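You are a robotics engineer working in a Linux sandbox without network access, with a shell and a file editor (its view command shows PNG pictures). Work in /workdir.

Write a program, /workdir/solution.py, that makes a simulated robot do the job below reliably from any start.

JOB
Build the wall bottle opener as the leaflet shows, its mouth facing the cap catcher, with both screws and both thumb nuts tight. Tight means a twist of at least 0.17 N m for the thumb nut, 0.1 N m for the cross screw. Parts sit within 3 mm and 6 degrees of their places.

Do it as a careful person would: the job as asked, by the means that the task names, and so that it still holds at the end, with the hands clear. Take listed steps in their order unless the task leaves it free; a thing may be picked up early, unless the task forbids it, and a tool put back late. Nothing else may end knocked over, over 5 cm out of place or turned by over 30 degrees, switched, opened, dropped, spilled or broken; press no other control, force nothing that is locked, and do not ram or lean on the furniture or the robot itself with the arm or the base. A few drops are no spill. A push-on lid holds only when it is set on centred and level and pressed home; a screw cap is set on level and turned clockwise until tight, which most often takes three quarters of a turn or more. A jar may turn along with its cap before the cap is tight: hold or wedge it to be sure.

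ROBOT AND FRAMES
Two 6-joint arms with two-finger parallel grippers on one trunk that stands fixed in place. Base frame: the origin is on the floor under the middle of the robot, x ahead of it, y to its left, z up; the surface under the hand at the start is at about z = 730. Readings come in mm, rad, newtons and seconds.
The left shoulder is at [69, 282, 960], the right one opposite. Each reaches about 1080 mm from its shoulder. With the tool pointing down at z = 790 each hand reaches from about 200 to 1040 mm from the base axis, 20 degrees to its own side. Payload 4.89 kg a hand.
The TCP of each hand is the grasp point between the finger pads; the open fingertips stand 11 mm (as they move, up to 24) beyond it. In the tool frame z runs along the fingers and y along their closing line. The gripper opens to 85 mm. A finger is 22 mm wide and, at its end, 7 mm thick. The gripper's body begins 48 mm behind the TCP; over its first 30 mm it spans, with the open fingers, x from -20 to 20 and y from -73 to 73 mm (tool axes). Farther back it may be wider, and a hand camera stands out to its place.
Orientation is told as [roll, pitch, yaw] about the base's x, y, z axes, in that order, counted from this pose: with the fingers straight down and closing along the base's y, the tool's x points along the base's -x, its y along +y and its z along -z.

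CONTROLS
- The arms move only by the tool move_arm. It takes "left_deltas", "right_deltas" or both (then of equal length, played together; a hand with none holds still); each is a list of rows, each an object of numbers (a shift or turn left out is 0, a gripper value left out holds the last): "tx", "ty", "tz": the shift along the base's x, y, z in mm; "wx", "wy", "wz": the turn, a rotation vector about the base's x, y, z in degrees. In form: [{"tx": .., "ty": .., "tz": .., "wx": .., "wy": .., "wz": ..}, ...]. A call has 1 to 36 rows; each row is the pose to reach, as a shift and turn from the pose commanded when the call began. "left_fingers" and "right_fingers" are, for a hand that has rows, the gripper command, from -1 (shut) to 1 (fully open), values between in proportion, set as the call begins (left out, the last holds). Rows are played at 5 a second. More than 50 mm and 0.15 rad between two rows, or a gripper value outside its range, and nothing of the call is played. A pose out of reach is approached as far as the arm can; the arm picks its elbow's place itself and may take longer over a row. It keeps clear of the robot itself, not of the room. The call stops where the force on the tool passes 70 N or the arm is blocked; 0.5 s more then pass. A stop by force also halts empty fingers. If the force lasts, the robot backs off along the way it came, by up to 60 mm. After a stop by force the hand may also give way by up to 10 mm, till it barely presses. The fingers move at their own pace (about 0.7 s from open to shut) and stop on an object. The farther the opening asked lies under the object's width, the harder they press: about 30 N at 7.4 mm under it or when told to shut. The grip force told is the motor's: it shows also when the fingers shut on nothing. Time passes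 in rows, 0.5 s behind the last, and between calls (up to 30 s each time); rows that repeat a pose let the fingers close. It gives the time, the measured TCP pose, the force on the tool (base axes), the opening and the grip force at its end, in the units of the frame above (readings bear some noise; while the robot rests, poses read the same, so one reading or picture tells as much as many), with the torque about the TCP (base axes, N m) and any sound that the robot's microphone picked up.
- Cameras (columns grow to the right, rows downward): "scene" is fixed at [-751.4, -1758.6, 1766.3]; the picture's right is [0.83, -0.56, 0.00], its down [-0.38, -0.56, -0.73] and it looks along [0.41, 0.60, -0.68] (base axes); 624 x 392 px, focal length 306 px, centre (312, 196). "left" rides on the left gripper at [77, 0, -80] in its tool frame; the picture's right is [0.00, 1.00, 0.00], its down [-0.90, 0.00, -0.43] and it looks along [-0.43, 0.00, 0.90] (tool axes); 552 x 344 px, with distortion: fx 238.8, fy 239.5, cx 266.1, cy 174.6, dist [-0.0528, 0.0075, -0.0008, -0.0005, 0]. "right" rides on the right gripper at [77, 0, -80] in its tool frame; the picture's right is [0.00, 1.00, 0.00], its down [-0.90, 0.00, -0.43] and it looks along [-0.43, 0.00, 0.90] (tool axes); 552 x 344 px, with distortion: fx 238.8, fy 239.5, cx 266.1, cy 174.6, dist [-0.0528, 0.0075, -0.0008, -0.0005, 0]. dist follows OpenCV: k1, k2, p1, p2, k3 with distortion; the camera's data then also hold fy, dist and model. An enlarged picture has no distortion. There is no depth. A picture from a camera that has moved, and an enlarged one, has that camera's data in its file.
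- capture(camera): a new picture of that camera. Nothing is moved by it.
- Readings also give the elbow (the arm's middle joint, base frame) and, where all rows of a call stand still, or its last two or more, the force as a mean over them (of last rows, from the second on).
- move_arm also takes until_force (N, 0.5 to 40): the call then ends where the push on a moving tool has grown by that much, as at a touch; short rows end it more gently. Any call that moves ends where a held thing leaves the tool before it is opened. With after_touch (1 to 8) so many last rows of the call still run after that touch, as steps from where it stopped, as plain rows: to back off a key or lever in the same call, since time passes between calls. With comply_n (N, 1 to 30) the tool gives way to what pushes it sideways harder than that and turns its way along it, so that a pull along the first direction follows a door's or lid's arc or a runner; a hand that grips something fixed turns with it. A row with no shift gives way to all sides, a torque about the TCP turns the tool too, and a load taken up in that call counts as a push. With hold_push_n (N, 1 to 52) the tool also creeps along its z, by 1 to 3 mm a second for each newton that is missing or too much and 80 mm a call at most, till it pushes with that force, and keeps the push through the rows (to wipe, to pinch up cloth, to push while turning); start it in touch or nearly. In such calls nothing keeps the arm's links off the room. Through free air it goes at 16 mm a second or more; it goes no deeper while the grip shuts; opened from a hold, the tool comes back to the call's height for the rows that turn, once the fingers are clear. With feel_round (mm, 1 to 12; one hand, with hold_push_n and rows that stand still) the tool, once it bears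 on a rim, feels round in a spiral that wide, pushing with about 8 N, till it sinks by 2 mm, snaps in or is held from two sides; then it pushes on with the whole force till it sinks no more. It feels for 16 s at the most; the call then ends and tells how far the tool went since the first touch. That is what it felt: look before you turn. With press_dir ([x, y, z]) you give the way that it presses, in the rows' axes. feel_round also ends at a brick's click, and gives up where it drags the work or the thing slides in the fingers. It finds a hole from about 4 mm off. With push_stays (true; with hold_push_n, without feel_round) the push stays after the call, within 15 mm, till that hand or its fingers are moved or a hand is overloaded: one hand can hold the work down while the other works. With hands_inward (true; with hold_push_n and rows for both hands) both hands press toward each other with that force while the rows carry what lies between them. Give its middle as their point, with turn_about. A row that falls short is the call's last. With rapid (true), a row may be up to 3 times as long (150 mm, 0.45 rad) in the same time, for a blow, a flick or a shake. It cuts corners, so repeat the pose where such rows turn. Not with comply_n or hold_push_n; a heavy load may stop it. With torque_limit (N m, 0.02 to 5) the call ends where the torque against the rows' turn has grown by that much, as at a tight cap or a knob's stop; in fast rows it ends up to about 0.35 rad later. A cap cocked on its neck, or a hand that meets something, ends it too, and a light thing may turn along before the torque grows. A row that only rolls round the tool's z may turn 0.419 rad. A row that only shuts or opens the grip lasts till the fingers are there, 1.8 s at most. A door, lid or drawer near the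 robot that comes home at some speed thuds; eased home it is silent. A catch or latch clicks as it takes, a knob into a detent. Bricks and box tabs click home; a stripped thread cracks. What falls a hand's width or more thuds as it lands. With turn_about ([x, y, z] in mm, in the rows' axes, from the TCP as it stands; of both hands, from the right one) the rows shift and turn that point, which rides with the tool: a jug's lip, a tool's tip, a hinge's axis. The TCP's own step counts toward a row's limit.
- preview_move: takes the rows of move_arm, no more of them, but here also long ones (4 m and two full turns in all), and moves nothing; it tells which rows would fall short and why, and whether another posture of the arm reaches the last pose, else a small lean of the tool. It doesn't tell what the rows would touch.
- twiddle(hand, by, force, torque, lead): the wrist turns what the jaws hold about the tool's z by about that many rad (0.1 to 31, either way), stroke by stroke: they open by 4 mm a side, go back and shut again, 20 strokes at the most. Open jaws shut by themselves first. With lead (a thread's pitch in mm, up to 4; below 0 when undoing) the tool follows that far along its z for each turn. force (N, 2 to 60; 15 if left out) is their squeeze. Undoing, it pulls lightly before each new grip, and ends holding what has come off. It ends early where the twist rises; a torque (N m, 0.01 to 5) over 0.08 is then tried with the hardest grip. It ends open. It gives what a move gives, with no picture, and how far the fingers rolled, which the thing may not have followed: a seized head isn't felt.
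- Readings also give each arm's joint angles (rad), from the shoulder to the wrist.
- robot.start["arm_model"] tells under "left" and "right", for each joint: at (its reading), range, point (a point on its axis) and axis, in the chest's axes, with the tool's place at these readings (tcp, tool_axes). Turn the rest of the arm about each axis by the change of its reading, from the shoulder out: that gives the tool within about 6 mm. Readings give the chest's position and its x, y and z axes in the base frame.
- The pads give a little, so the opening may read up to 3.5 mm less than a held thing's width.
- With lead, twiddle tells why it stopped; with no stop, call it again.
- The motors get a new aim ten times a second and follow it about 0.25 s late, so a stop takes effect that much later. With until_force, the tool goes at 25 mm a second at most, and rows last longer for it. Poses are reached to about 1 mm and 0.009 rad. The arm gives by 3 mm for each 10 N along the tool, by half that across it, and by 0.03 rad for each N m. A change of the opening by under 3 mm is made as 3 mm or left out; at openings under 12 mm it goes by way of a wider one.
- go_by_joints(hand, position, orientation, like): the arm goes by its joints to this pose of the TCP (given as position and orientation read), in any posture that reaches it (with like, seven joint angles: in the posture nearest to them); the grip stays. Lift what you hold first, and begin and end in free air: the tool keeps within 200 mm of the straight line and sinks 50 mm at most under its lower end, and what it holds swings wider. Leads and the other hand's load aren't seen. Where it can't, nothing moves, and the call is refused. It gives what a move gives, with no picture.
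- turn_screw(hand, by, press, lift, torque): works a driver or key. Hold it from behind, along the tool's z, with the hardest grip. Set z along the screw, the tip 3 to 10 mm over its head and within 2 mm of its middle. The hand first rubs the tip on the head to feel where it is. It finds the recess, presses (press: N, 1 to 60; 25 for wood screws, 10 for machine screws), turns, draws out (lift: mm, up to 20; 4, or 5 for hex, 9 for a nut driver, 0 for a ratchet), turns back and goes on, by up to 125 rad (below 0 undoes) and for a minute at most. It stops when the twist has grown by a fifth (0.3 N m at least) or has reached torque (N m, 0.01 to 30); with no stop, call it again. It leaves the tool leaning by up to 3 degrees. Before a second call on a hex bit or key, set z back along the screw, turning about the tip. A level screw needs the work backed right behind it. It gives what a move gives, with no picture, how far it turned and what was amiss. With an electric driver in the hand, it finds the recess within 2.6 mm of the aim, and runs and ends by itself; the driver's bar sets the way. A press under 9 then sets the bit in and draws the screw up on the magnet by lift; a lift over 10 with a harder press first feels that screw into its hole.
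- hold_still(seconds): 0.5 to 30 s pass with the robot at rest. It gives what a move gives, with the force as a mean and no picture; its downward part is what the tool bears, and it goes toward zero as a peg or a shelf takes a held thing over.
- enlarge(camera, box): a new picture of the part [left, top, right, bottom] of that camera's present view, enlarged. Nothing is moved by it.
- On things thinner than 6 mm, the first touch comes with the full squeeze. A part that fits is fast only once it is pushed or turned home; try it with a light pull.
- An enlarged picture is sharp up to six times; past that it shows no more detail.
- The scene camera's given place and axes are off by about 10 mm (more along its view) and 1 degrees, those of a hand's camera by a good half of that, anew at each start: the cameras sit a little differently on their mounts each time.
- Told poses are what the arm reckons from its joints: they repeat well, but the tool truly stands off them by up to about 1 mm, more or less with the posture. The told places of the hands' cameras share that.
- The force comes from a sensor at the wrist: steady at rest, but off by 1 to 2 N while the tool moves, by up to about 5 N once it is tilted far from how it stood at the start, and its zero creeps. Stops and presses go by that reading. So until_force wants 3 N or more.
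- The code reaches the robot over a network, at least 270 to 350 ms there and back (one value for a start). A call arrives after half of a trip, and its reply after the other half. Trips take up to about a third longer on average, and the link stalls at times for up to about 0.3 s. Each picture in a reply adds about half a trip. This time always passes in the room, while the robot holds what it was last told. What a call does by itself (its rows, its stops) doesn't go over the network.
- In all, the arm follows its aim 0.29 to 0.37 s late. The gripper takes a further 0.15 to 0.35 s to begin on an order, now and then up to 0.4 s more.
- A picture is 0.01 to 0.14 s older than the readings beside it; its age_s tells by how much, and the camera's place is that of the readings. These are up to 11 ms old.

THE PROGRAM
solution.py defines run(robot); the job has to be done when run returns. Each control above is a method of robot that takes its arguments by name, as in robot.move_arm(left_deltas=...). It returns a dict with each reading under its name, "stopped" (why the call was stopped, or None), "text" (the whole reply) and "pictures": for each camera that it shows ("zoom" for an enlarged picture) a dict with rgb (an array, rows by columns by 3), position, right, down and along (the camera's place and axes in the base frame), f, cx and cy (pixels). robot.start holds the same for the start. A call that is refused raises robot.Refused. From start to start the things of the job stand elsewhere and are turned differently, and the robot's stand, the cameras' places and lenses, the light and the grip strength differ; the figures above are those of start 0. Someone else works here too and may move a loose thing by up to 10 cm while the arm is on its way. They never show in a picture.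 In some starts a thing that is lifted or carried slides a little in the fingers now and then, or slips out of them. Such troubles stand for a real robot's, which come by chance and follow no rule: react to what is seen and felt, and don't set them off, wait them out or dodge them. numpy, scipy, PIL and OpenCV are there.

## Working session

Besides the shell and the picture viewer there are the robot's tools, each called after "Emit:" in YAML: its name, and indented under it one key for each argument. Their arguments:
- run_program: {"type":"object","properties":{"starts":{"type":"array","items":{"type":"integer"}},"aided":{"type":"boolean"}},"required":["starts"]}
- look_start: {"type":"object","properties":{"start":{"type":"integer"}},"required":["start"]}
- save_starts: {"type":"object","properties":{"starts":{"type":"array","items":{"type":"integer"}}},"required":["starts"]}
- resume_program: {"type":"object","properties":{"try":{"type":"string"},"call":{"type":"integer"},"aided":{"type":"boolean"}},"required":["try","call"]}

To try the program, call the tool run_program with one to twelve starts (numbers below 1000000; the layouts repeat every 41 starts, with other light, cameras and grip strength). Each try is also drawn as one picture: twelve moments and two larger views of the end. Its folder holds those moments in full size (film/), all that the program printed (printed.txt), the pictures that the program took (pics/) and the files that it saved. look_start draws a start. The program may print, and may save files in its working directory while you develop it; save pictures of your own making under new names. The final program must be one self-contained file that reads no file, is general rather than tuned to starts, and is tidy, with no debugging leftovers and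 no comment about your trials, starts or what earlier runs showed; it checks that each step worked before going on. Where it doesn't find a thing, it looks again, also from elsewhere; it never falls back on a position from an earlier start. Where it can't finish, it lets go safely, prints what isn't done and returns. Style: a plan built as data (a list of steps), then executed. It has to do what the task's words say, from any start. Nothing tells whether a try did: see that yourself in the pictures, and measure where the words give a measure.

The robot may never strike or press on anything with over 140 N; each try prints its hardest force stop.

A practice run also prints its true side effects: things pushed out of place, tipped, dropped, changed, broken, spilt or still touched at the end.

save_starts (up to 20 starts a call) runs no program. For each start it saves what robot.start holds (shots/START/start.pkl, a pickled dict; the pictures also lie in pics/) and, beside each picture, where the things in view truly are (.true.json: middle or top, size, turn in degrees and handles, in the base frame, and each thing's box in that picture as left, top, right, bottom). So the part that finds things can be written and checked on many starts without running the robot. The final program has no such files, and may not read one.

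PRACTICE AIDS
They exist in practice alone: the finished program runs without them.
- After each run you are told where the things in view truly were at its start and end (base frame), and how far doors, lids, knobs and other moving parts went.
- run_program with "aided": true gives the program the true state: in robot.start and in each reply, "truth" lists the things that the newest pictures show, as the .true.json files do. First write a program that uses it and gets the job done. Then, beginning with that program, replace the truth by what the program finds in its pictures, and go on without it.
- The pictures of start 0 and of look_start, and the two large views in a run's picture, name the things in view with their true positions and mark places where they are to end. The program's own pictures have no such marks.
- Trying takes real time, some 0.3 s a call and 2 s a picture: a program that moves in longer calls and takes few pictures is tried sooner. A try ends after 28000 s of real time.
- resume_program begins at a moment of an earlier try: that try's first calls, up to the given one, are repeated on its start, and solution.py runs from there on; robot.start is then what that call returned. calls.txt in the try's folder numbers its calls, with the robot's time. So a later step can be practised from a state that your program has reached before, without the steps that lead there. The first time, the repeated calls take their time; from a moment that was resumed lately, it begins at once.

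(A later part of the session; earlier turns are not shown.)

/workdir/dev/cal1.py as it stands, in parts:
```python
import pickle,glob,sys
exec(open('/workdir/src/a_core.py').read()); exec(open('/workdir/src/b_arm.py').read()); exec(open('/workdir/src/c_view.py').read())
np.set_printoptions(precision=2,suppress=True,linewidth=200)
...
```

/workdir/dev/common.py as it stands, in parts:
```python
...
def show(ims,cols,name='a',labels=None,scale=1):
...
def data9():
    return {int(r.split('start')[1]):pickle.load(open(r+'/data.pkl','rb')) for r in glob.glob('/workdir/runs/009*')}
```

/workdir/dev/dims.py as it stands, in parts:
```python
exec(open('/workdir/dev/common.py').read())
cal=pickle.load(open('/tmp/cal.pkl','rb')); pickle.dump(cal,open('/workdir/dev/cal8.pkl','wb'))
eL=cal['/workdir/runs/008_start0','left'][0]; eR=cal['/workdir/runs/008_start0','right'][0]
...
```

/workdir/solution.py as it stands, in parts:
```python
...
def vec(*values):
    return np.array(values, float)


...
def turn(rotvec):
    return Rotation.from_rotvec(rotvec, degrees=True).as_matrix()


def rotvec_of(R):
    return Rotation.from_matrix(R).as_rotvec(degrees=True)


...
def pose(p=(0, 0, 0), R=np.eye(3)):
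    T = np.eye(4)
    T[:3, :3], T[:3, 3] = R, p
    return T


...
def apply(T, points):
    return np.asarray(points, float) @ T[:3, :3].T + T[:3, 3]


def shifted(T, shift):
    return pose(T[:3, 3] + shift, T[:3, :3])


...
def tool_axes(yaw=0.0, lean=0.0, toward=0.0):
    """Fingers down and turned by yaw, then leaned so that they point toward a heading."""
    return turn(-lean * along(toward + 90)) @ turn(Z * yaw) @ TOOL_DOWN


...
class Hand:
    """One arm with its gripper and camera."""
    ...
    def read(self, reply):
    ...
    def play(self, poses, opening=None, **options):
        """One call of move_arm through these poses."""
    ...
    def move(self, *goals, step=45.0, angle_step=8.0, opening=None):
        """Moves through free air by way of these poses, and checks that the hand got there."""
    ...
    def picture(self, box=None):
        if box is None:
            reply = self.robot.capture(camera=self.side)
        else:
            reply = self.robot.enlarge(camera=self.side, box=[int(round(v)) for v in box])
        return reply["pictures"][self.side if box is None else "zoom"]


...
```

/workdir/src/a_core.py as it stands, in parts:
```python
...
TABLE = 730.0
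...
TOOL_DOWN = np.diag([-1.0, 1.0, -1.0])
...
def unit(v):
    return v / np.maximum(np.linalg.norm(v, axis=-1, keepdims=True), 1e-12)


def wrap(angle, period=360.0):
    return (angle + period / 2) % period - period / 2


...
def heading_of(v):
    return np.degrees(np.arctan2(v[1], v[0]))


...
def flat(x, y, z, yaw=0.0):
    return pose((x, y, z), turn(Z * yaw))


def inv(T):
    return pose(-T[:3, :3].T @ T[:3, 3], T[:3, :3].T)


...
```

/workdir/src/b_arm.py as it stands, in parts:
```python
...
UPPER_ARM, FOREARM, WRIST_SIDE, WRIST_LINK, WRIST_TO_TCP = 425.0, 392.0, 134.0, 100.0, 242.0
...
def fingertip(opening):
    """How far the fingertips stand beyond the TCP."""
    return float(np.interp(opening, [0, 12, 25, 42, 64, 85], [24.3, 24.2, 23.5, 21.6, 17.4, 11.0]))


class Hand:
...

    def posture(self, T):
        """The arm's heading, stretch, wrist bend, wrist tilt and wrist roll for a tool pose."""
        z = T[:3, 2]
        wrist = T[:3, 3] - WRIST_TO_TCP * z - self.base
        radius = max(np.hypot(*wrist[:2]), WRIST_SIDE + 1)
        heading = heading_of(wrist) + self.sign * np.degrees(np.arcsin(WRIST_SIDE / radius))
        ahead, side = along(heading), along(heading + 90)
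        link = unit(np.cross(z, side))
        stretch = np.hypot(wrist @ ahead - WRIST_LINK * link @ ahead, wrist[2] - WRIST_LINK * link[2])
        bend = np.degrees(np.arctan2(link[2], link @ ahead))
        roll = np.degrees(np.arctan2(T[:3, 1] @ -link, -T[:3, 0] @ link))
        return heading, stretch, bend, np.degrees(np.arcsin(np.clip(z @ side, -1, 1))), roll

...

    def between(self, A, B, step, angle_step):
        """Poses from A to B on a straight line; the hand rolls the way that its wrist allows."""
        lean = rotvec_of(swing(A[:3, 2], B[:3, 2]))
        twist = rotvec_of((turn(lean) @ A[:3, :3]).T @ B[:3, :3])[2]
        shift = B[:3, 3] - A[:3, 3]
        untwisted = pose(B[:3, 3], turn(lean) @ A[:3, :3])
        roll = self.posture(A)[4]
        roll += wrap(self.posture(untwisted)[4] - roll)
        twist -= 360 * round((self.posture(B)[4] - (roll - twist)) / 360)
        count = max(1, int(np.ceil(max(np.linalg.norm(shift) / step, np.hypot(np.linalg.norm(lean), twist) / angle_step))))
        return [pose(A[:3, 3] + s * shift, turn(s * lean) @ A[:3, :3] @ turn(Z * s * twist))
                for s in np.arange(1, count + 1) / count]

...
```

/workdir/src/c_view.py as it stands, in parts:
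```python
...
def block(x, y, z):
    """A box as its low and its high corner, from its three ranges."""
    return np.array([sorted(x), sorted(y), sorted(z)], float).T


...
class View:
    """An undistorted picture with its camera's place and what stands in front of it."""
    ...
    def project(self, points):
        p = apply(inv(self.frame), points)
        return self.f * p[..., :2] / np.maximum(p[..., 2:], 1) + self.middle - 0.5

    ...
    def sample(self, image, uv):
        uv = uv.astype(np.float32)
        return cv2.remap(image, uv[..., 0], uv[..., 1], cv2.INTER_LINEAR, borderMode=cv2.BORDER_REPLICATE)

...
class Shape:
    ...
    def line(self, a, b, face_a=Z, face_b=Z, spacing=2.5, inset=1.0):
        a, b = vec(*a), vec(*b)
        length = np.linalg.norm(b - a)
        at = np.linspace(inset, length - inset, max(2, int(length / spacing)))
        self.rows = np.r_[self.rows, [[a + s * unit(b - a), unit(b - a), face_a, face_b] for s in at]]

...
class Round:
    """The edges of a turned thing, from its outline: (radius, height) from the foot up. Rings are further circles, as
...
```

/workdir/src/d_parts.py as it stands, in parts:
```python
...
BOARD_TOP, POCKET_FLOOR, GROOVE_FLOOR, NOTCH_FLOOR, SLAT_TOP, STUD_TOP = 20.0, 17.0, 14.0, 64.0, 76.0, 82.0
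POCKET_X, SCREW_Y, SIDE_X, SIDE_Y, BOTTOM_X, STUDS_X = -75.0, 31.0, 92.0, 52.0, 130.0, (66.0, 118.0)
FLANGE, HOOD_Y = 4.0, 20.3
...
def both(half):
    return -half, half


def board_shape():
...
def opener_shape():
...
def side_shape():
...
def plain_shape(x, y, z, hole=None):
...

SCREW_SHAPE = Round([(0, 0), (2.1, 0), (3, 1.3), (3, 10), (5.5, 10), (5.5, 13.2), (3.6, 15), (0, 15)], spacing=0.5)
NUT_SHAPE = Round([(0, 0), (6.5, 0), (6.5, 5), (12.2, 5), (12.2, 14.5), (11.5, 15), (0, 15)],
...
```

View /workdir/pics/a.png

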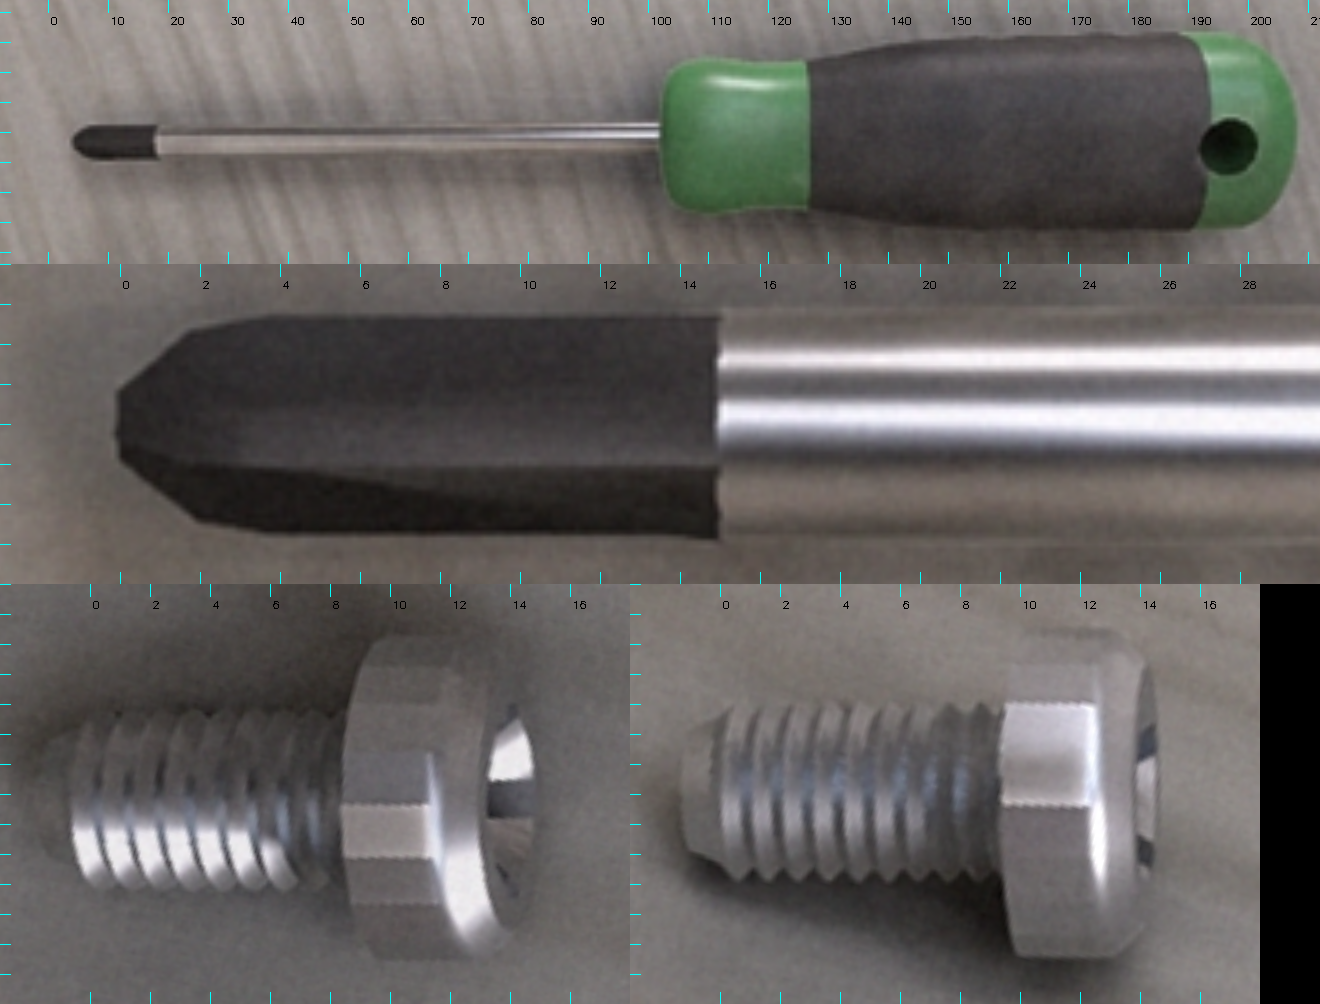

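```bash
cd /workdir && python3 - <<'E'
s=open('src/d_parts.py').read()
s=s[:s.index("SCREW_SHAPE =")]+'''SCREW_SHAPE = Round([(0, 0), (2.1, 0), (2.8, 1.4), (2.8, 10.7), (5.45, 10.7), (5.45, 13.7), (3.8, 15.2), (0, 15.2)],
                    spacing=0.5)
NUT_SHAPE = Round([(0, 0), (6.5, 0), (6.5, 5), (12.3, 5), (12.3, 14.5), (11.5, 15), (0, 15)],
                  [(3.3, 15, (0, 1)), (3.3, 0, (0, -1))])
DRIVER_SHAPE = Round([(0, 0), (0.8, 0), (2.8, 2.6), (2.9, 98), (8, 98), (12.4, 103), (12.5, 123), (15.6, 140), (16.3, 190),
                      (14.5, 198), (10, 202), (4, 204), (0, 204)],
                     [(2.9, 15, (1, 0)), (12.5, 123, (1, 0)), (16.3, 187, (1, 0))], spacing=1.5)
'''
open('src/d_parts.py','w').write(s)
E
cat > dev/exp1.py <<'E'


def run(robot):
    import pickle
    np.set_printoptions(precision=2, suppress=True, linewidth=200)
    L, R = Hand(robot, 'left'), Hand(robot, 'right')
    rng = np.random.default_rng(1)
    def err(h, G):
        return np.r_[G[:3, 3] - h.pose[:3, 3], rotvec_of(G[:3, :3] @ h.pose[:3, :3].T)]
    for k in range(4):
        G = pose(vec(650, -300, 900) + rng.uniform(-60, 60, 3), tool_axes(rng.uniform(-90, 90)))
        R.move(G)
        out = [err(R, G)]
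        for i in range(4):
            e = out[-1]
            R.play([pose(R.aim[:3, 3] + e[:3], turn(e[3:]) @ R.aim[:3, :3])])
            out.append(err(R, G))
        print(np.array(out))
    R.move(pose((500, -380, 900), tool_axes()), opening=11)
    for lean, toward in ((0, 0), (30, 0), (45, 0), (-30, 0), (-45, 0), (-62, 0), (0, 0)):
        Rm = tool_axes(180 if lean < 0 else 0, abs(lean), 180 if lean < 0 else 0) if False else tool_axes(-90 if lean < 0 else 0, abs(lean), -90 if lean < 0 else 0)
        tip = vec(500, -400, 748)
        G = pose(tip - 24.2 * Rm[:, 2], Rm)
        R.move(shifted(G, Z * 60), G)
        R.play([shifted(G, -Z * d) for d in (8, 12, 16, 20)], until_force=4)
        rep = robot.hold_still(seconds=0.5); R.read(rep)
        c = [apply(R.pose, (x, 0, 24.2))[2] for x in (-11, 11)]
        print(lean, 'square corner z', round(min(c), 2), 'force', R.force, 'opening', R.opening)
        R.move(shifted(G, Z * 60))
    shots = []
    R.move(pose((560, -380, 1000), tool_axes()), opening=85)
    R.move(pose((600, -130, 1130), tool_axes(90, 55, 90)))
    for yaw, op in ((0, 85), (0, 11), (90, 11), (90, 33), (90, 85), (-90, 33)):
        L.move(pose((600, 130, 950), tool_axes(yaw)), opening=op)
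        L.play([L.aim] * 3)
        shots.append(dict(pic=R.picture((126, 0, 446, 200)), pose=L.pose, opening=L.opening))
    pickle.dump(shots, open('data.pkl', 'wb'))
E
cat > dev/build.sh <<'E'
#!/bin/bash
cd /workdir; cat src/*.py "$@" > solution.py; python3 -m py_compile solution.py
E
chmod +x dev/build.sh; dev/build.sh dev/exp1.py
```

```text
(no output)
```

Emit:
run_program:
  starts: [0]
  aided: true

```text
start 0: the program crashed; ended at 48 s after 30 calls; force stops 0; side effects: none; picture: runs/010_start0/film.png
truly, at the start (base frame, mm): oak backboard middle [744.0, 70.0, 771.0], turned -90.0 degrees; notched catcher side middle [615.0, -180.0, 766.0], turned -75.0 degrees; notched catcher side middle [627.0, -227.0, 766.0], turned -75.0 degrees; catcher bottom middle [640.0, -273.0, 762.0], turned -75.0 degrees; front slat middle [779.0, -195.0, 736.0], turned -35.0 degrees; front slat middle [849.0, -324.0, 736.0], turned -69.0 degrees; cast opener middle [544.0, 289.0, 746.0], turned 145.0 degrees; thumb nut middle [907.0, -14.0, 737.0], turned 29.0 degrees; thumb nut middle [616.0, 22.0, 737.0], turned 97.0 degrees; cross screw middle [864.0, 9.0, 734.0], turned 88.0 degrees; cross screw middle [758.0, 319.0, 734.0], turned 104.0 degrees; panel rack middle [627.0, -227.0, 743.0], turned -75.0 degrees; cross screwdriver middle [827.0, 419.0, 745.0], turned -20.0 degrees; opener blank middle [718.0, 558.0, 741.0], turned 0.0 degrees; screw block middle [913.0, 180.0, 741.0], turned -90.0 degrees; backing square middle [663.0, 640.0, 736.0], turned -90.0 degrees
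truly, at the end (base frame, mm): oak backboard middle [744.0, 70.0, 771.0], turned -90.0 degrees; notched catcher side middle [615.0, -180.0, 766.0], turned -75.0 degrees; notched catcher side middle [627.0, -227.0, 766.0], turned -75.0 degrees; catcher bottom middle [640.0, -273.0, 762.0], turned -75.0 degrees; front slat middle [779.0, -195.0, 736.0], turned -35.0 degrees; front slat middle [849.0, -324.0, 736.0], turned -69.0 degrees; cast opener middle [544.0, 289.0, 746.0], turned 145.0 degrees; thumb nut middle [907.0, -14.0, 737.0], turned 29.0 degrees; thumb nut middle [616.0, 22.0, 737.0], turned 97.0 degrees; cross screw middle [864.0, 9.0, 734.0], turned 88.0 degrees; cross screw middle [758.0, 319.0, 734.0], turned 104.0 degrees; panel rack middle [627.0, -227.0, 743.0], turned -75.0 degrees; cross screwdriver middle [827.0, 419.0, 745.0], turned -20.0 degrees; opener blank middle [718.0, 558.0, 741.0], turned 0.0 degrees; screw block middle [913.0, 180.0, 741.0], turned -90.0 degrees; maple bottle opener middle [623.0, -765.0, 741.0], turned -90.0 degrees
[[ 0.42 -0.04  0.5  -0.25 -0.13 -0.09]
 [-0.28  0.46 -0.6   0.53  0.03  0.08]
 [ 0.02 -1.14  0.5  -0.3  -0.07  0.08]
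 [-0.18  0.56 -0.6  -0.07  0.3   0.08]
 [-0.38  0.26  0.4   0.18 -0.32  0.09]]
[[ 0.42 -0.    0.12 -0.08  0.14  0.16]
 [ 0.42 -0.1  -0.08 -0.08  0.14  0.04]
 [-0.38  0.3   0.02  0.35 -0.22  0.04]
 [-0.38  0.3   0.02 -0.11  0.03  0.04]
 [ 0.52 -0.2   0.02 -0.08  0.14  0.04]]
[[ 0.65  0.01  0.22 -0.17 -0.02 -0.12]
 [-0.45  0.51  0.12 -0.17 -0.02 -0.07]
 [-0.05 -0.89  0.02  0.4   0.05  0.28]
 [-0.05 -0.59  0.22  0.28  0.03  0.28]
 [-0.55  0.81  0.02 -0.38 -0.16 -0.24]]
[[ 0.07 -0.29  0.08  0.01  0.06  0.11]
 [ 0.17 -0.19  0.18 -0.1   0.07  0.05]
 [-0.43  0.51  0.28 -0.1   0.07  0.05]
 [ 0.17  0.11 -0.32  0.36 -0.29 -0.01]
 [-0.13  0.31 -0.32 -0.1   0.13 -0.01]]
0 square corner z 730.08 force [-0.23 -0.09  0.04] opening 11.2
30 square corner z 730.44 force [-0.41  0.79  0.29] opening 11.2
Traceback (most recent call last):
  File "solution.py", line 539, in run
    R.move(shifted(G, Z * 60), G)
    ~~~~~~^^^^^^^^^^^^^^^^^^^^^^^
  File "solution.py", line 186, in move
    raise Setback(f"the {self.side} hand fell short by {distance:.0f} mm ({reply['stopped']})")
<run_path>.Setback: the right hand fell short by 35 mm (None)
```

```bash
cd /workdir && cat > dev/exp1.py <<'E'


def run(robot):
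    import pickle
    np.set_printoptions(precision=2, suppress=True, linewidth=200)
    L, R = Hand(robot, 'left'), Hand(robot, 'right')
    log = []
    R.move(pose((650, -300, 900), tool_axes(30)))
    log.append((R.aim, R.pose, R.reply['right_joint angles']))
    for d, n in (((.2, 0, 0, 0, 0, 0), 12), ((0, .2, 0, 0, 0, 0), 12), ((0, 0, .25, 0, 0, 0), 8), ((0, 0, 0, .15, 0, 0), 8), ((0, 0, 0, 0, .15, 0), 8), ((0, 0, 0, 0, 0, .15), 8)):
        for i in range(n):
            R.play([pose(R.aim[:3, 3] + d[:3], turn(d[3:]) @ R.aim[:3, :3])])
            log.append((R.aim, R.pose, R.reply['right_joint angles']))
    shots = []
    R.move(pose((560, -380, 1000), tool_axes()), opening=85)
    R.move(pose((600, -130, 1000), tool_axes(90, 75, 90)))
    for yaw, op in ((0, 85), (0, 11), (90, 11), (90, 33), (90, 85), (-90, 33)):
        L.move(pose((600, 150, 900), tool_axes(yaw)), opening=op)
        L.play([L.aim] * 3)
        shots.append(dict(pic=R.picture((96, 0, 456, 226)), pose=L.pose, opening=L.opening))
    pickle.dump((log, shots), open('data.pkl', 'wb'))
E
dev/build.sh dev/exp1.py
```

```text
(no output)
```

Emit:
run_program:
  starts: [0]
  aided: true

```text
start 0: the program ran to its end; ended at 111 s after 78 calls; force stops 0; side effects: none; picture: runs/011_start0/film.png
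truly, at the start (base frame, mm): oak backboard middle [744.0, 70.0, 771.0], turned -90.0 degrees; notched catcher side middle [615.0, -180.0, 766.0], turned -75.0 degrees; notched catcher side middle [627.0, -227.0, 766.0], turned -75.0 degrees; catcher bottom middle [640.0, -273.0, 762.0], turned -75.0 degrees; front slat middle [779.0, -195.0, 736.0], turned -35.0 degrees; front slat middle [849.0, -324.0, 736.0], turned -69.0 degrees; cast opener middle [544.0, 289.0, 746.0], turned 145.0 degrees; thumb nut middle [907.0, -14.0, 737.0], turned 29.0 degrees; thumb nut middle [616.0, 22.0, 737.0], turned 97.0 degrees; cross screw middle [864.0, 9.0, 734.0], turned 88.0 degrees; cross screw middle [758.0, 319.0, 734.0], turned 104.0 degrees; panel rack middle [627.0, -227.0, 743.0], turned -75.0 degrees; cross screwdriver middle [827.0, 419.0, 745.0], turned -20.0 degrees; opener blank middle [718.0, 558.0, 741.0], turned 0.0 degrees; screw block middle [913.0, 180.0, 741.0], turned -90.0 degrees; backing square middle [663.0, 640.0, 736.0], turned -90.0 degrees
truly, at the end (base frame, mm): oak backboard middle [744.0, 70.0, 771.0], turned -90.0 degrees; notched catcher side middle [615.0, -180.0, 766.0], turned -75.0 degrees; notched catcher side middle [627.0, -227.0, 766.0], turned -75.0 degrees; catcher bottom middle [640.0, -273.0, 762.0], turned -75.0 degrees; front slat middle [779.0, -195.0, 736.0], turned -35.0 degrees; front slat middle [849.0, -324.0, 736.0], turned -69.0 degrees; cast opener middle [544.0, 289.0, 746.0], turned 145.0 degrees; thumb nut middle [907.0, -14.0, 737.0], turned 29.0 degrees; thumb nut middle [616.0, 22.0, 737.0], turned 97.0 degrees; cross screw middle [864.0, 9.0, 734.0], turned 88.0 degrees; cross screw middle [758.0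, 319.0, 734.0], turned 104.0 degrees; panel rack middle [627.0, -227.0, 743.0], turned -75.0 degrees; screw block middle [913.0, 180.0, 741.0], turned -90.0 degrees; nut board middle [916.0, 58.0, 743.0], turned -86.0 degrees; cross screwdriver middle [827.0, 419.0, 745.0], turned -20.0 degrees
```

```bash
cd /workdir && cat > /tmp/v.py <<'E'
exec(open('/workdir/dev/common.py').read())
log,shots=pickle.load(open(sorted(glob.glob('runs/*_start0/data.pkl'))[-1],'rb'))
A0,P0,_=log[0]; last=P0
for A,P,j in log:
    d=np.r_[P[:3,3]-last[:3,3],rotvec_of(P[:3,:3]@last[:3,:3].T)]
    if np.abs(d[:3]).max()>.15 or np.abs(d[3:]).max()>.1 or A is A0: print(np.r_[A[:3,3]-A0[:3,3],rotvec_of(A[:3,:3]@A0[:3,:3].T)],'step',d,'err',np.r_[P[:3,3]-A[:3,3],rotvec_of(P[:3,:3]@A[:3,:3].T)])
    last=P
cal=pickle.load(open('dev/cal8.pkl','rb'))
e=[v[0] for k,v in cal.items() if k[0].endswith('start0') and k[1]=='right'][0]
ims=[]
for s in shots:
    v=View(s['pic'],e,85); T=s['pose']; eye=apply(inv(T),v.eye); ax=0 if abs(eye[0])<abs(eye[1]) else 1
    k=1.6
    aa,zz=np.meshgrid(np.arange(-130,130,1/k),np.arange(-230,40,1/k))
    P=apply(T,zz[...,None]*Z+aa[...,None]*np.eye(3)[ax])
    im=np.clip(v.sample(v.rgb,v.project(P)),0,255).astype(np.uint8).copy()
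    for z in range(-220,40,20):
        y=int((z+230)*k); cv2.line(im,(0,y),(im.shape[1],y),(0,255,255)) if z%100==0 else cv2.line(im,(0,y),(8,y),(0,255,255)); cv2.putText(im,str(z),(10,y+4),0,.35,(255,255,0))
    for a in range(-120,130,20):
        x=int((a+130)*k); cv2.line(im,(x,0),(x,8),(0,255,255)); cv2.putText(im,str(a),(x-10,20),0,.33,(255,255,0))
    ims.append(im); print(eye,s['opening'])
show(ims,3)
E
python3 /tmp/v.py
```

```text
[0. 0. 0. 0. 0. 0.] step [0. 0. 0. 0. 0. 0.] err [-0.4  -0.1   0.4   0.11 -0.2   0.02]
[0.2 0.  0.  0.  0.  0. ] step [ 0.7  -0.1  -0.6  -0.16  0.04 -0.11] err [ 0.1  -0.2  -0.2  -0.04 -0.16 -0.09]
[0.4 0.  0.  0.  0.  0. ] step [-0.2  0.2  0.1  0.   0.   0. ] err [-0.3   0.   -0.1  -0.04 -0.16 -0.09]
[1. 0. 0. 0. 0. 0.] step [ 0.7  -0.4   0.    0.1   0.06  0.  ] err [-0.2  -0.4  -0.1   0.06 -0.1  -0.09]
[1.8 0.  0.  0.  0.  0. ] step [ 1.2 -0.1  0.   0.   0.   0. ] err [ 0.1  -0.3   0.   -0.04 -0.16 -0.09]
[2.4 0.6 0.  0.  0.  0. ] step [0.4 1.1 0.  0.  0.  0. ] err [-0.1   0.1   0.1  -0.04 -0.16 -0.09]
[2.4 1.8 0.  0.  0.  0. ] step [0.7 0.9 0.1 0.  0.  0. ] err [ 0.6  -0.2   0.2  -0.04 -0.16 -0.09]
[2.4 2.  0.  0.  0.  0. ] step [-0.6  0.4 -0.1  0.   0.   0. ] err [-0.    0.    0.1  -0.04 -0.16 -0.09]
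[2.4 2.2 0.  0.  0.  0. ] step [ 0.1 -0.1 -0.2  0.   0.   0. ] err [ 0.1  -0.3  -0.1  -0.04 -0.16 -0.09]
[2.4 2.4 1.  0.  0.  0. ] step [-0.4  0.1  1.   0.   0.   0. ] err [-0.3  -0.4   0.   -0.04 -0.16 -0.09]
[2.4 2.4 2.  0.3 0.  0. ] step [ 0.    0.    0.    0.33  0.46 -0.  ] err [-0.2  -0.4  -0.9  -0.01  0.3  -0.09]
[2.4 2.4 2.  0.6 0.  0. ] step [ 0.   -0.1   0.    0.41 -0.36  0.  ] err [-0.2  -0.6  -0.9   0.1  -0.06 -0.09]
[2.4 2.4 2.  1.2 0.  0. ] step [0.4 0.6 0.  0.4 0.1 0. ] err [ 0.2   0.   -0.9  -0.1   0.04 -0.09]
[ 2.4   2.4   2.    1.2   0.15 -0.  ] step [-0.1 -0.2  0.1  0.   0.   0. ] err [ 0.1  -0.2  -0.8  -0.1  -0.11 -0.09]
[ 2.4   2.4   2.    1.2   0.45 -0.  ] step [ 0.1  -0.1   0.    0.33  0.46  0.  ] err [ 0.2  -0.3  -0.8   0.23  0.05 -0.08]
[ 2.4   2.4   2.    1.2   0.75 -0.01] step [-0.5   0.6   0.2  -0.51  0.3  -0.06] err [-0.3   0.4  -0.6  -0.27  0.05 -0.14]
[ 2.4   2.4   2.    1.2   1.05 -0.01] step [ 0.1  -0.1   0.    0.36  0.41 -0.  ] err [-0.2   0.2  -0.6   0.09  0.16 -0.14]
[2.4  2.4  2.   1.2  1.2  0.29] step [ 0.    0.    0.   -0.05 -0.03  0.52] err [-0.2   0.2  -0.6   0.04 -0.02  0.07]
[2.4  2.4  2.   1.19 1.21 0.89] step [0.   0.   0.   0.05 0.03 0.52] err [-0.2   0.2  -0.6   0.09  0.01 -0.01]
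[  -4.57 -380.33  -50.62] 85.1
[  -4.67 -380.33  -50.72] 11.2
[380.02  -4.75 -50.73] 11.2
[380.02  -4.85 -50.73] 33.2
[380.02  -4.85 -50.73] 85.1
[-380.15    2.72  -49.96] 33.2
```

View /workdir/pics/a.png

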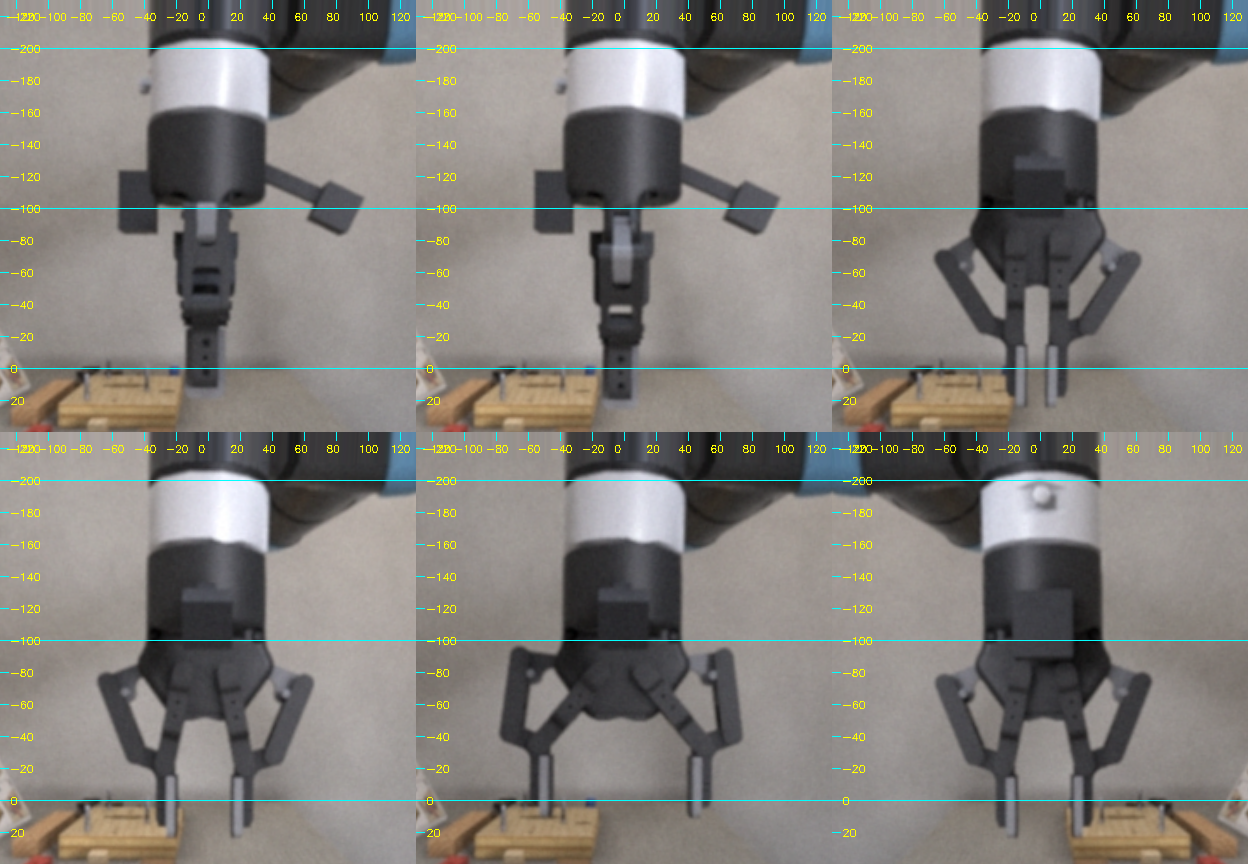

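```bash
cd /workdir
python3 - <<'E'
s=open('src/b_arm.py').read()
old=s[s.index("    def posture(self, T):"):s.index("    def between(")]
new='''    def wrist(self, T):
        """For tool poses: the wrist's middle, the way that the arm heads, and the link that leads to the wrist."""
        middle = T[..., :3, 3] - WRIST_TO_TCP * T[..., :3, 2]
        x, y, _ = np.moveaxis(middle - self.base, -1, 0)
        heading = np.arctan2(y, x) + self.sign * np.arcsin(WRIST_SIDE / np.maximum(np.hypot(x, y), WRIST_SIDE))
        ahead = np.stack([np.cos(heading), np.sin(heading), 0 * heading], -1)
        return middle, ahead, unit(np.cross(T[..., :3, 2], np.cross(Z, ahead)))

    def roll(self, T):
        link = self.wrist(T)[2]
        return np.degrees(np.arctan2(-dot(T[..., :3, 1], link), -dot(T[..., :3, 0], link)))

    def heading(self, point):
        """The yaw at which the wrist is not rolled, with the fingers down at a point."""
        return heading_of(self.wrist(pose(point, TOOL_DOWN))[1])

    def reaches(self, T, spare=0.0):
        middle, ahead, link = self.wrist(T)
        forearm_end = middle - WRIST_LINK * link - self.base
        stretch = np.hypot(dot(forearm_end, ahead), forearm_end[..., 2])
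        bend = np.degrees(np.arctan2(link[..., 2], dot(link, ahead)))
        return ((270 + spare < stretch) & (stretch < UPPER_ARM + FOREARM - 6 - spare) & (-60 < bend) & (bend < 100)
                & (np.abs(dot(T[..., :3, 2], np.cross(Z, ahead))) < 0.95) & (np.abs(self.roll(T)) < 170 - spare / 2))

'''
s=s.replace(old,new)
s=s.replace('''        roll = self.posture(A)[4]
        roll += wrap(self.posture(untwisted)[4] - roll)
        twist -= 360 * round((self.posture(B)[4] - (roll - twist)) / 360)
''','''        roll = self.roll(A) + wrap(self.roll(untwisted) - self.roll(A))
        twist -= 360 * round((self.roll(B) - (roll - twist)) / 360)
''')
s=s.replace('''    return float(np.interp(opening, [0, 12, 25, 42, 64, 85], [24.3, 24.2, 23.5, 21.6, 17.4, 11.0]))''','''    return np.interp(opening, [0, 12, 25, 42, 64, 85], [24.3, 24.2, 23.5, 21.6, 17.4, 11.0])''')
open('src/b_arm.py','w').write(s)
s=open('src/a_core.py').read()
s=s.replace('''def wrap(angle''','''def dot(a, b):
    return (a * b).sum(-1)


def wrap(angle''')
open('src/a_core.py','w').write(s)
E
cat >> src/d_parts.py <<'E'


@dataclass(eq=False)
class Grip:
    """The tool's pose in a thing's frame, the width that it pinches, and whether the thing can be fitted in this grip."""
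    tool: np.ndarray
    width: float
    cost: float
    final: bool


def pinches(point, closing, approach, width, leans=(0,), spots=((0, 8),), cost=0.0, final=True):
    """Grips on a point, leaned about the closing line. A spot is where the point lies on the pads: how far toward
    their leading edge, and how far behind their tip."""
    grips = []
    for lean, (across, depth), flip in itertools.product(leans, spots, (1, -1)):
        z = turn(closing * lean) @ approach
        R = np.column_stack([np.cross(flip * closing, z), flip * closing, z])
        spot = vec(across * flip * (np.sign(lean) or 1), 0, fingertip(width) - depth)
        grips.append(Grip(pose(vec(*point) - R @ spot, R), width, cost + abs(across) / 20, final))
    return grips


def half_turns(middle, *axes):
    return [np.eye(4)] + [pose(middle) @ pose(R=turn(180 * axis)) @ pose(-middle) for axis in axes]


def disc(radius, z):
    """Boxes that together make up a disc."""
    return [(flat(0, 0, 0, yaw), block(both(radius), both(0.42 * radius), z)) for yaw in (0, 45, 90, 135)]


def upright(*boxes):
    return [(np.eye(4), box) for box in boxes]


@dataclass(eq=False)
class Kind:
    """Bulk is a list of (pose, box). Twins are the poses in which it is the same. Rests are its tilts, as rotation
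    vectors, when laid on the table on the way."""
    name: str
    shape: object
    bulk: list
    grips: list = field(default_factory=list)
    twins: list = field(default_factory=lambda: [np.eye(4)])
    rests: list = field(default_factory=lambda: [Z * 0])

    def __post_init__(self):
        self.corners = np.concatenate([apply(T, list(itertools.product(*box.T))) for T, box in self.bulk])
        self.middle = (self.corners.min(0) + self.corners.max(0)) / 2
        self.radius = np.linalg.norm(self.corners - self.middle, axis=1).max()
        self.turned = isinstance(self.shape, Round)

    def lying(self, R, x, y, floor=TABLE):
        """Its pose with these axes, its middle over a point and its lowest point on the floor."""
        if self.turned:
            lowest = (self.shape.outline @ vec(-np.hypot(*R[2, :2]), R[2, 2])).min()
        else:
            lowest = (self.corners @ R[2]).min()
        return pose((*(vec(x, y) - R[:2] @ self.middle), floor - lowest), R)


SPINS = [flat(0, 0, 0, yaw) for yaw in range(0, 360, 15)]
LEANS = (0, -15, 15, -30, 30, -42, 42)
SCREW_HEAD, SCREW_LENGTH, SCREW_TILT = 12.2, 15.2, 74.5

BOARD = Kind("backboard", board_shape(), upright(
    block(both(150), both(65), (0, BOARD_TOP)), *[block((x - 3, x + 3), both(3), (0, STUD_TOP)) for x in STUDS_X]))
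OPENER = Kind("opener", opener_shape(),
              upright(block(both(26), both(40), (0, FLANGE)), block((-23, 22), both(HOOD_Y), (0, 22)),
                      block((-11, 22), both(HOOD_Y), (0, 32))),
              pinches((4, 0, 20), Y, -Z, 2 * HOOD_Y, LEANS, [(0, 9)]))
SIDE = Kind("side panel", side_shape(),
            upright(block(both(5), both(52), (0, 50)),
                    *[block(both(5), y, (0, 56)) for y in ((-52, -43.5), both(8.5), (43.5, 52))]),
            pinches((0, 0, 43), X, -Z, 10, LEANS, [(0, 12)]), half_turns(Z * 28, Z))
BOTTOM = Kind("bottom panel", plain_shape(10, 93, 49), upright(block(both(5), both(46.5), (0, 49))),
              pinches((0, 25, 39), X, -Z, 10, LEANS, [(0, 10)]) + pinches((0, -25, 39), X, -Z, 10, LEANS, [(0, 10)]),
              half_turns(Z * 24.5, X, Y, Z))
SLAT = Kind("slat", plain_shape(34, 122, 12, hole=7), upright(block(both(17), both(61), (0, 12))),
            pinches((0, 0, 9), X, -Z, 34, spots=[(0, 3.8)])
            + [grip for y in (0, -30, 30)
               for grip in pinches((0, y, 8), X, -Z, 34, LEANS[1:], [(6, 3.5)], cost=0.5 + abs(y) / 50, final=False)]
            + [grip for y in (-30, 30) for grip in pinches((0, y, 9), X, -Z, 34, spots=[(0, 3.8)], cost=1)],
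            half_turns(Z * 6, X, Y, Z))
SCREW = Kind("screw", SCREW_SHAPE, disc(3, (0, 11)) + disc(5.45, (10.7, SCREW_LENGTH)),
             pinches((0, 0, SCREW_HEAD), Y, -Z, 10.9, (14,), [(-7.2, 2.8)])
             + pinches((0, 0, SCREW_HEAD), Y, -Z, 10.9, (SCREW_TILT,), [(0, 4.3)], final=False)
             + pinches((0, 0, SCREW_HEAD), Y, -Z, 10.9, (30, 45, 60), [(-7.5, 3)], final=False)
             + pinches((0, 0, SCREW_HEAD), Y, -Z, 10.9, (90, 105, 118), [(7.5, 3)], final=False),
             SPINS, [Y * SCREW_TILT])
NUT = Kind("thumb nut", NUT_SHAPE, disc(6.5, (0, 5)) + disc(12.5, (5, 15)),
           pinches((0, 0, 10), Y, -Z, 25, spots=[(0, 5)])
           + pinches((0, 0, 10), Y, -Z, 25, range(15, 181, 15), [(0, 4), (-7, 3), (7, 3)], cost=0.3, final=False),
           SPINS, [Y * 0, Y * 90])
DRIVER_COLLAR = pinches((0, 0, 113), Y, -Z, 25, (90, 75, 105, 60, 120), [(0, 6)])
DRIVER_HANDLE = pinches((0, 0, 166), Y, -Z, 32, (90, 75, 105, 60, 120), [(0, 8)])
DRIVER_BUTT = pinches((0, 0, 180), Y, -Z, 32, spots=[(0, 19)])
DRIVER = Kind("screwdriver", DRIVER_SHAPE, disc(3, (0, 98)) + disc(12.5, (98, 130)) + disc(16.3, (130, 204)),
              DRIVER_COLLAR + DRIVER_HANDLE, SPINS, [Y * 87.3])
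RACK = Kind("panel rack", plain_shape(131, 70, 26), upright(block(both(65.5), both(35), (0, 26))))
SCREW_BLOCK = Kind("screw block", plain_shape(90, 40, 22), upright(block(both(45), both(20), (0, 22))))
NUT_BOARD = Kind("nut board", plain_shape(110, 50, 18), upright(block(both(55), both(25), (0, 26))))
LEAFLET = Kind("leaflet", None, [(pose(R=turn(Y * 20)), block((0, 6), both(212), (0, 295)))])
E
cat > /tmp/v.py <<'E'
exec(open('/workdir/dev/common.py').read())
D=data9()
for k in (2,26,37):
    for t in D[k]['truth']:
        if t['name'] in('nut board','screw block','leaflet','panel rack') or 'leaf' in t['name'] or 'card' in t['name'] or 'sheet' in t['name']: print(k,t['name'],t['centre'],t['size'],t['yaw'],t['tilt'])
print(sorted({t['name'] for d in D.values() for t in d['truth']}))
ims=[s['pic']['rgb'] for s in D[37]['shots'] if s['tag']=='survey']
ims+= [s['pic']['rgb'] for s in D[2]['shots'] if s['tag']=='survey'][2:6:3]+[s['pic']['rgb'] for s in D[37]['shots'] if s['tag'][0]=='thumb nut']
show(ims,3,scale=.85)
E
python3 /tmp/v.py
```

```text
2 panel rack [729.0, -257.0, 743.0] [131.0, 70.0, 26.0] -90.0 0
2 screw block [963.0, 80.0, 741.0] [90.0, 40.0, 22.0] -90.0 0
2 nut board [962.0, -75.0, 743.0] [110.0, 50.0, 26.0] -73.0 0
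2 wall opener leaflet [1124.0, -77.0, 863.0] [420.0, 193.0, 265.0] -90.0 0
26 panel rack [756.0, -205.0, 743.0] [131.0, 70.0, 26.0] -122.0 0
26 screw block [913.0, 230.0, 741.0] [90.0, 40.0, 22.0] -90.0 0
26 wall opener leaflet [1051.0, 149.0, 863.0] [420.0, 193.0, 265.0] -90.0 0
26 nut board [913.0, 70.0, 743.0] [110.0, 50.0, 26.0] -90.0 0
37 panel rack [599.0, -271.0, 743.0] [131.0, 70.0, 26.0] -108.0 0
37 screw block [863.0, 130.0, 741.0] [90.0, 40.0, 22.0] -90.0 0
37 nut board [872.0, -26.0, 743.0] [110.0, 50.0, 26.0] -100.0 0
37 wall opener leaflet [1027.0, 0.0, 863.0] [420.0, 193.0, 265.0] -90.0 0
['backing square', 'cast opener', 'catcher bottom', 'clamp bar', 'cross screw', 'cross screwdriver', 'front slat', 'heel block', 'maple bottle opener', 'notched catcher side', 'nut board', 'oak backboard', 'opener blank', 'panel rack', 'pen box', 'screw block', 'thumb nut', 'wall opener leaflet', 'walnut bottle opener']
```

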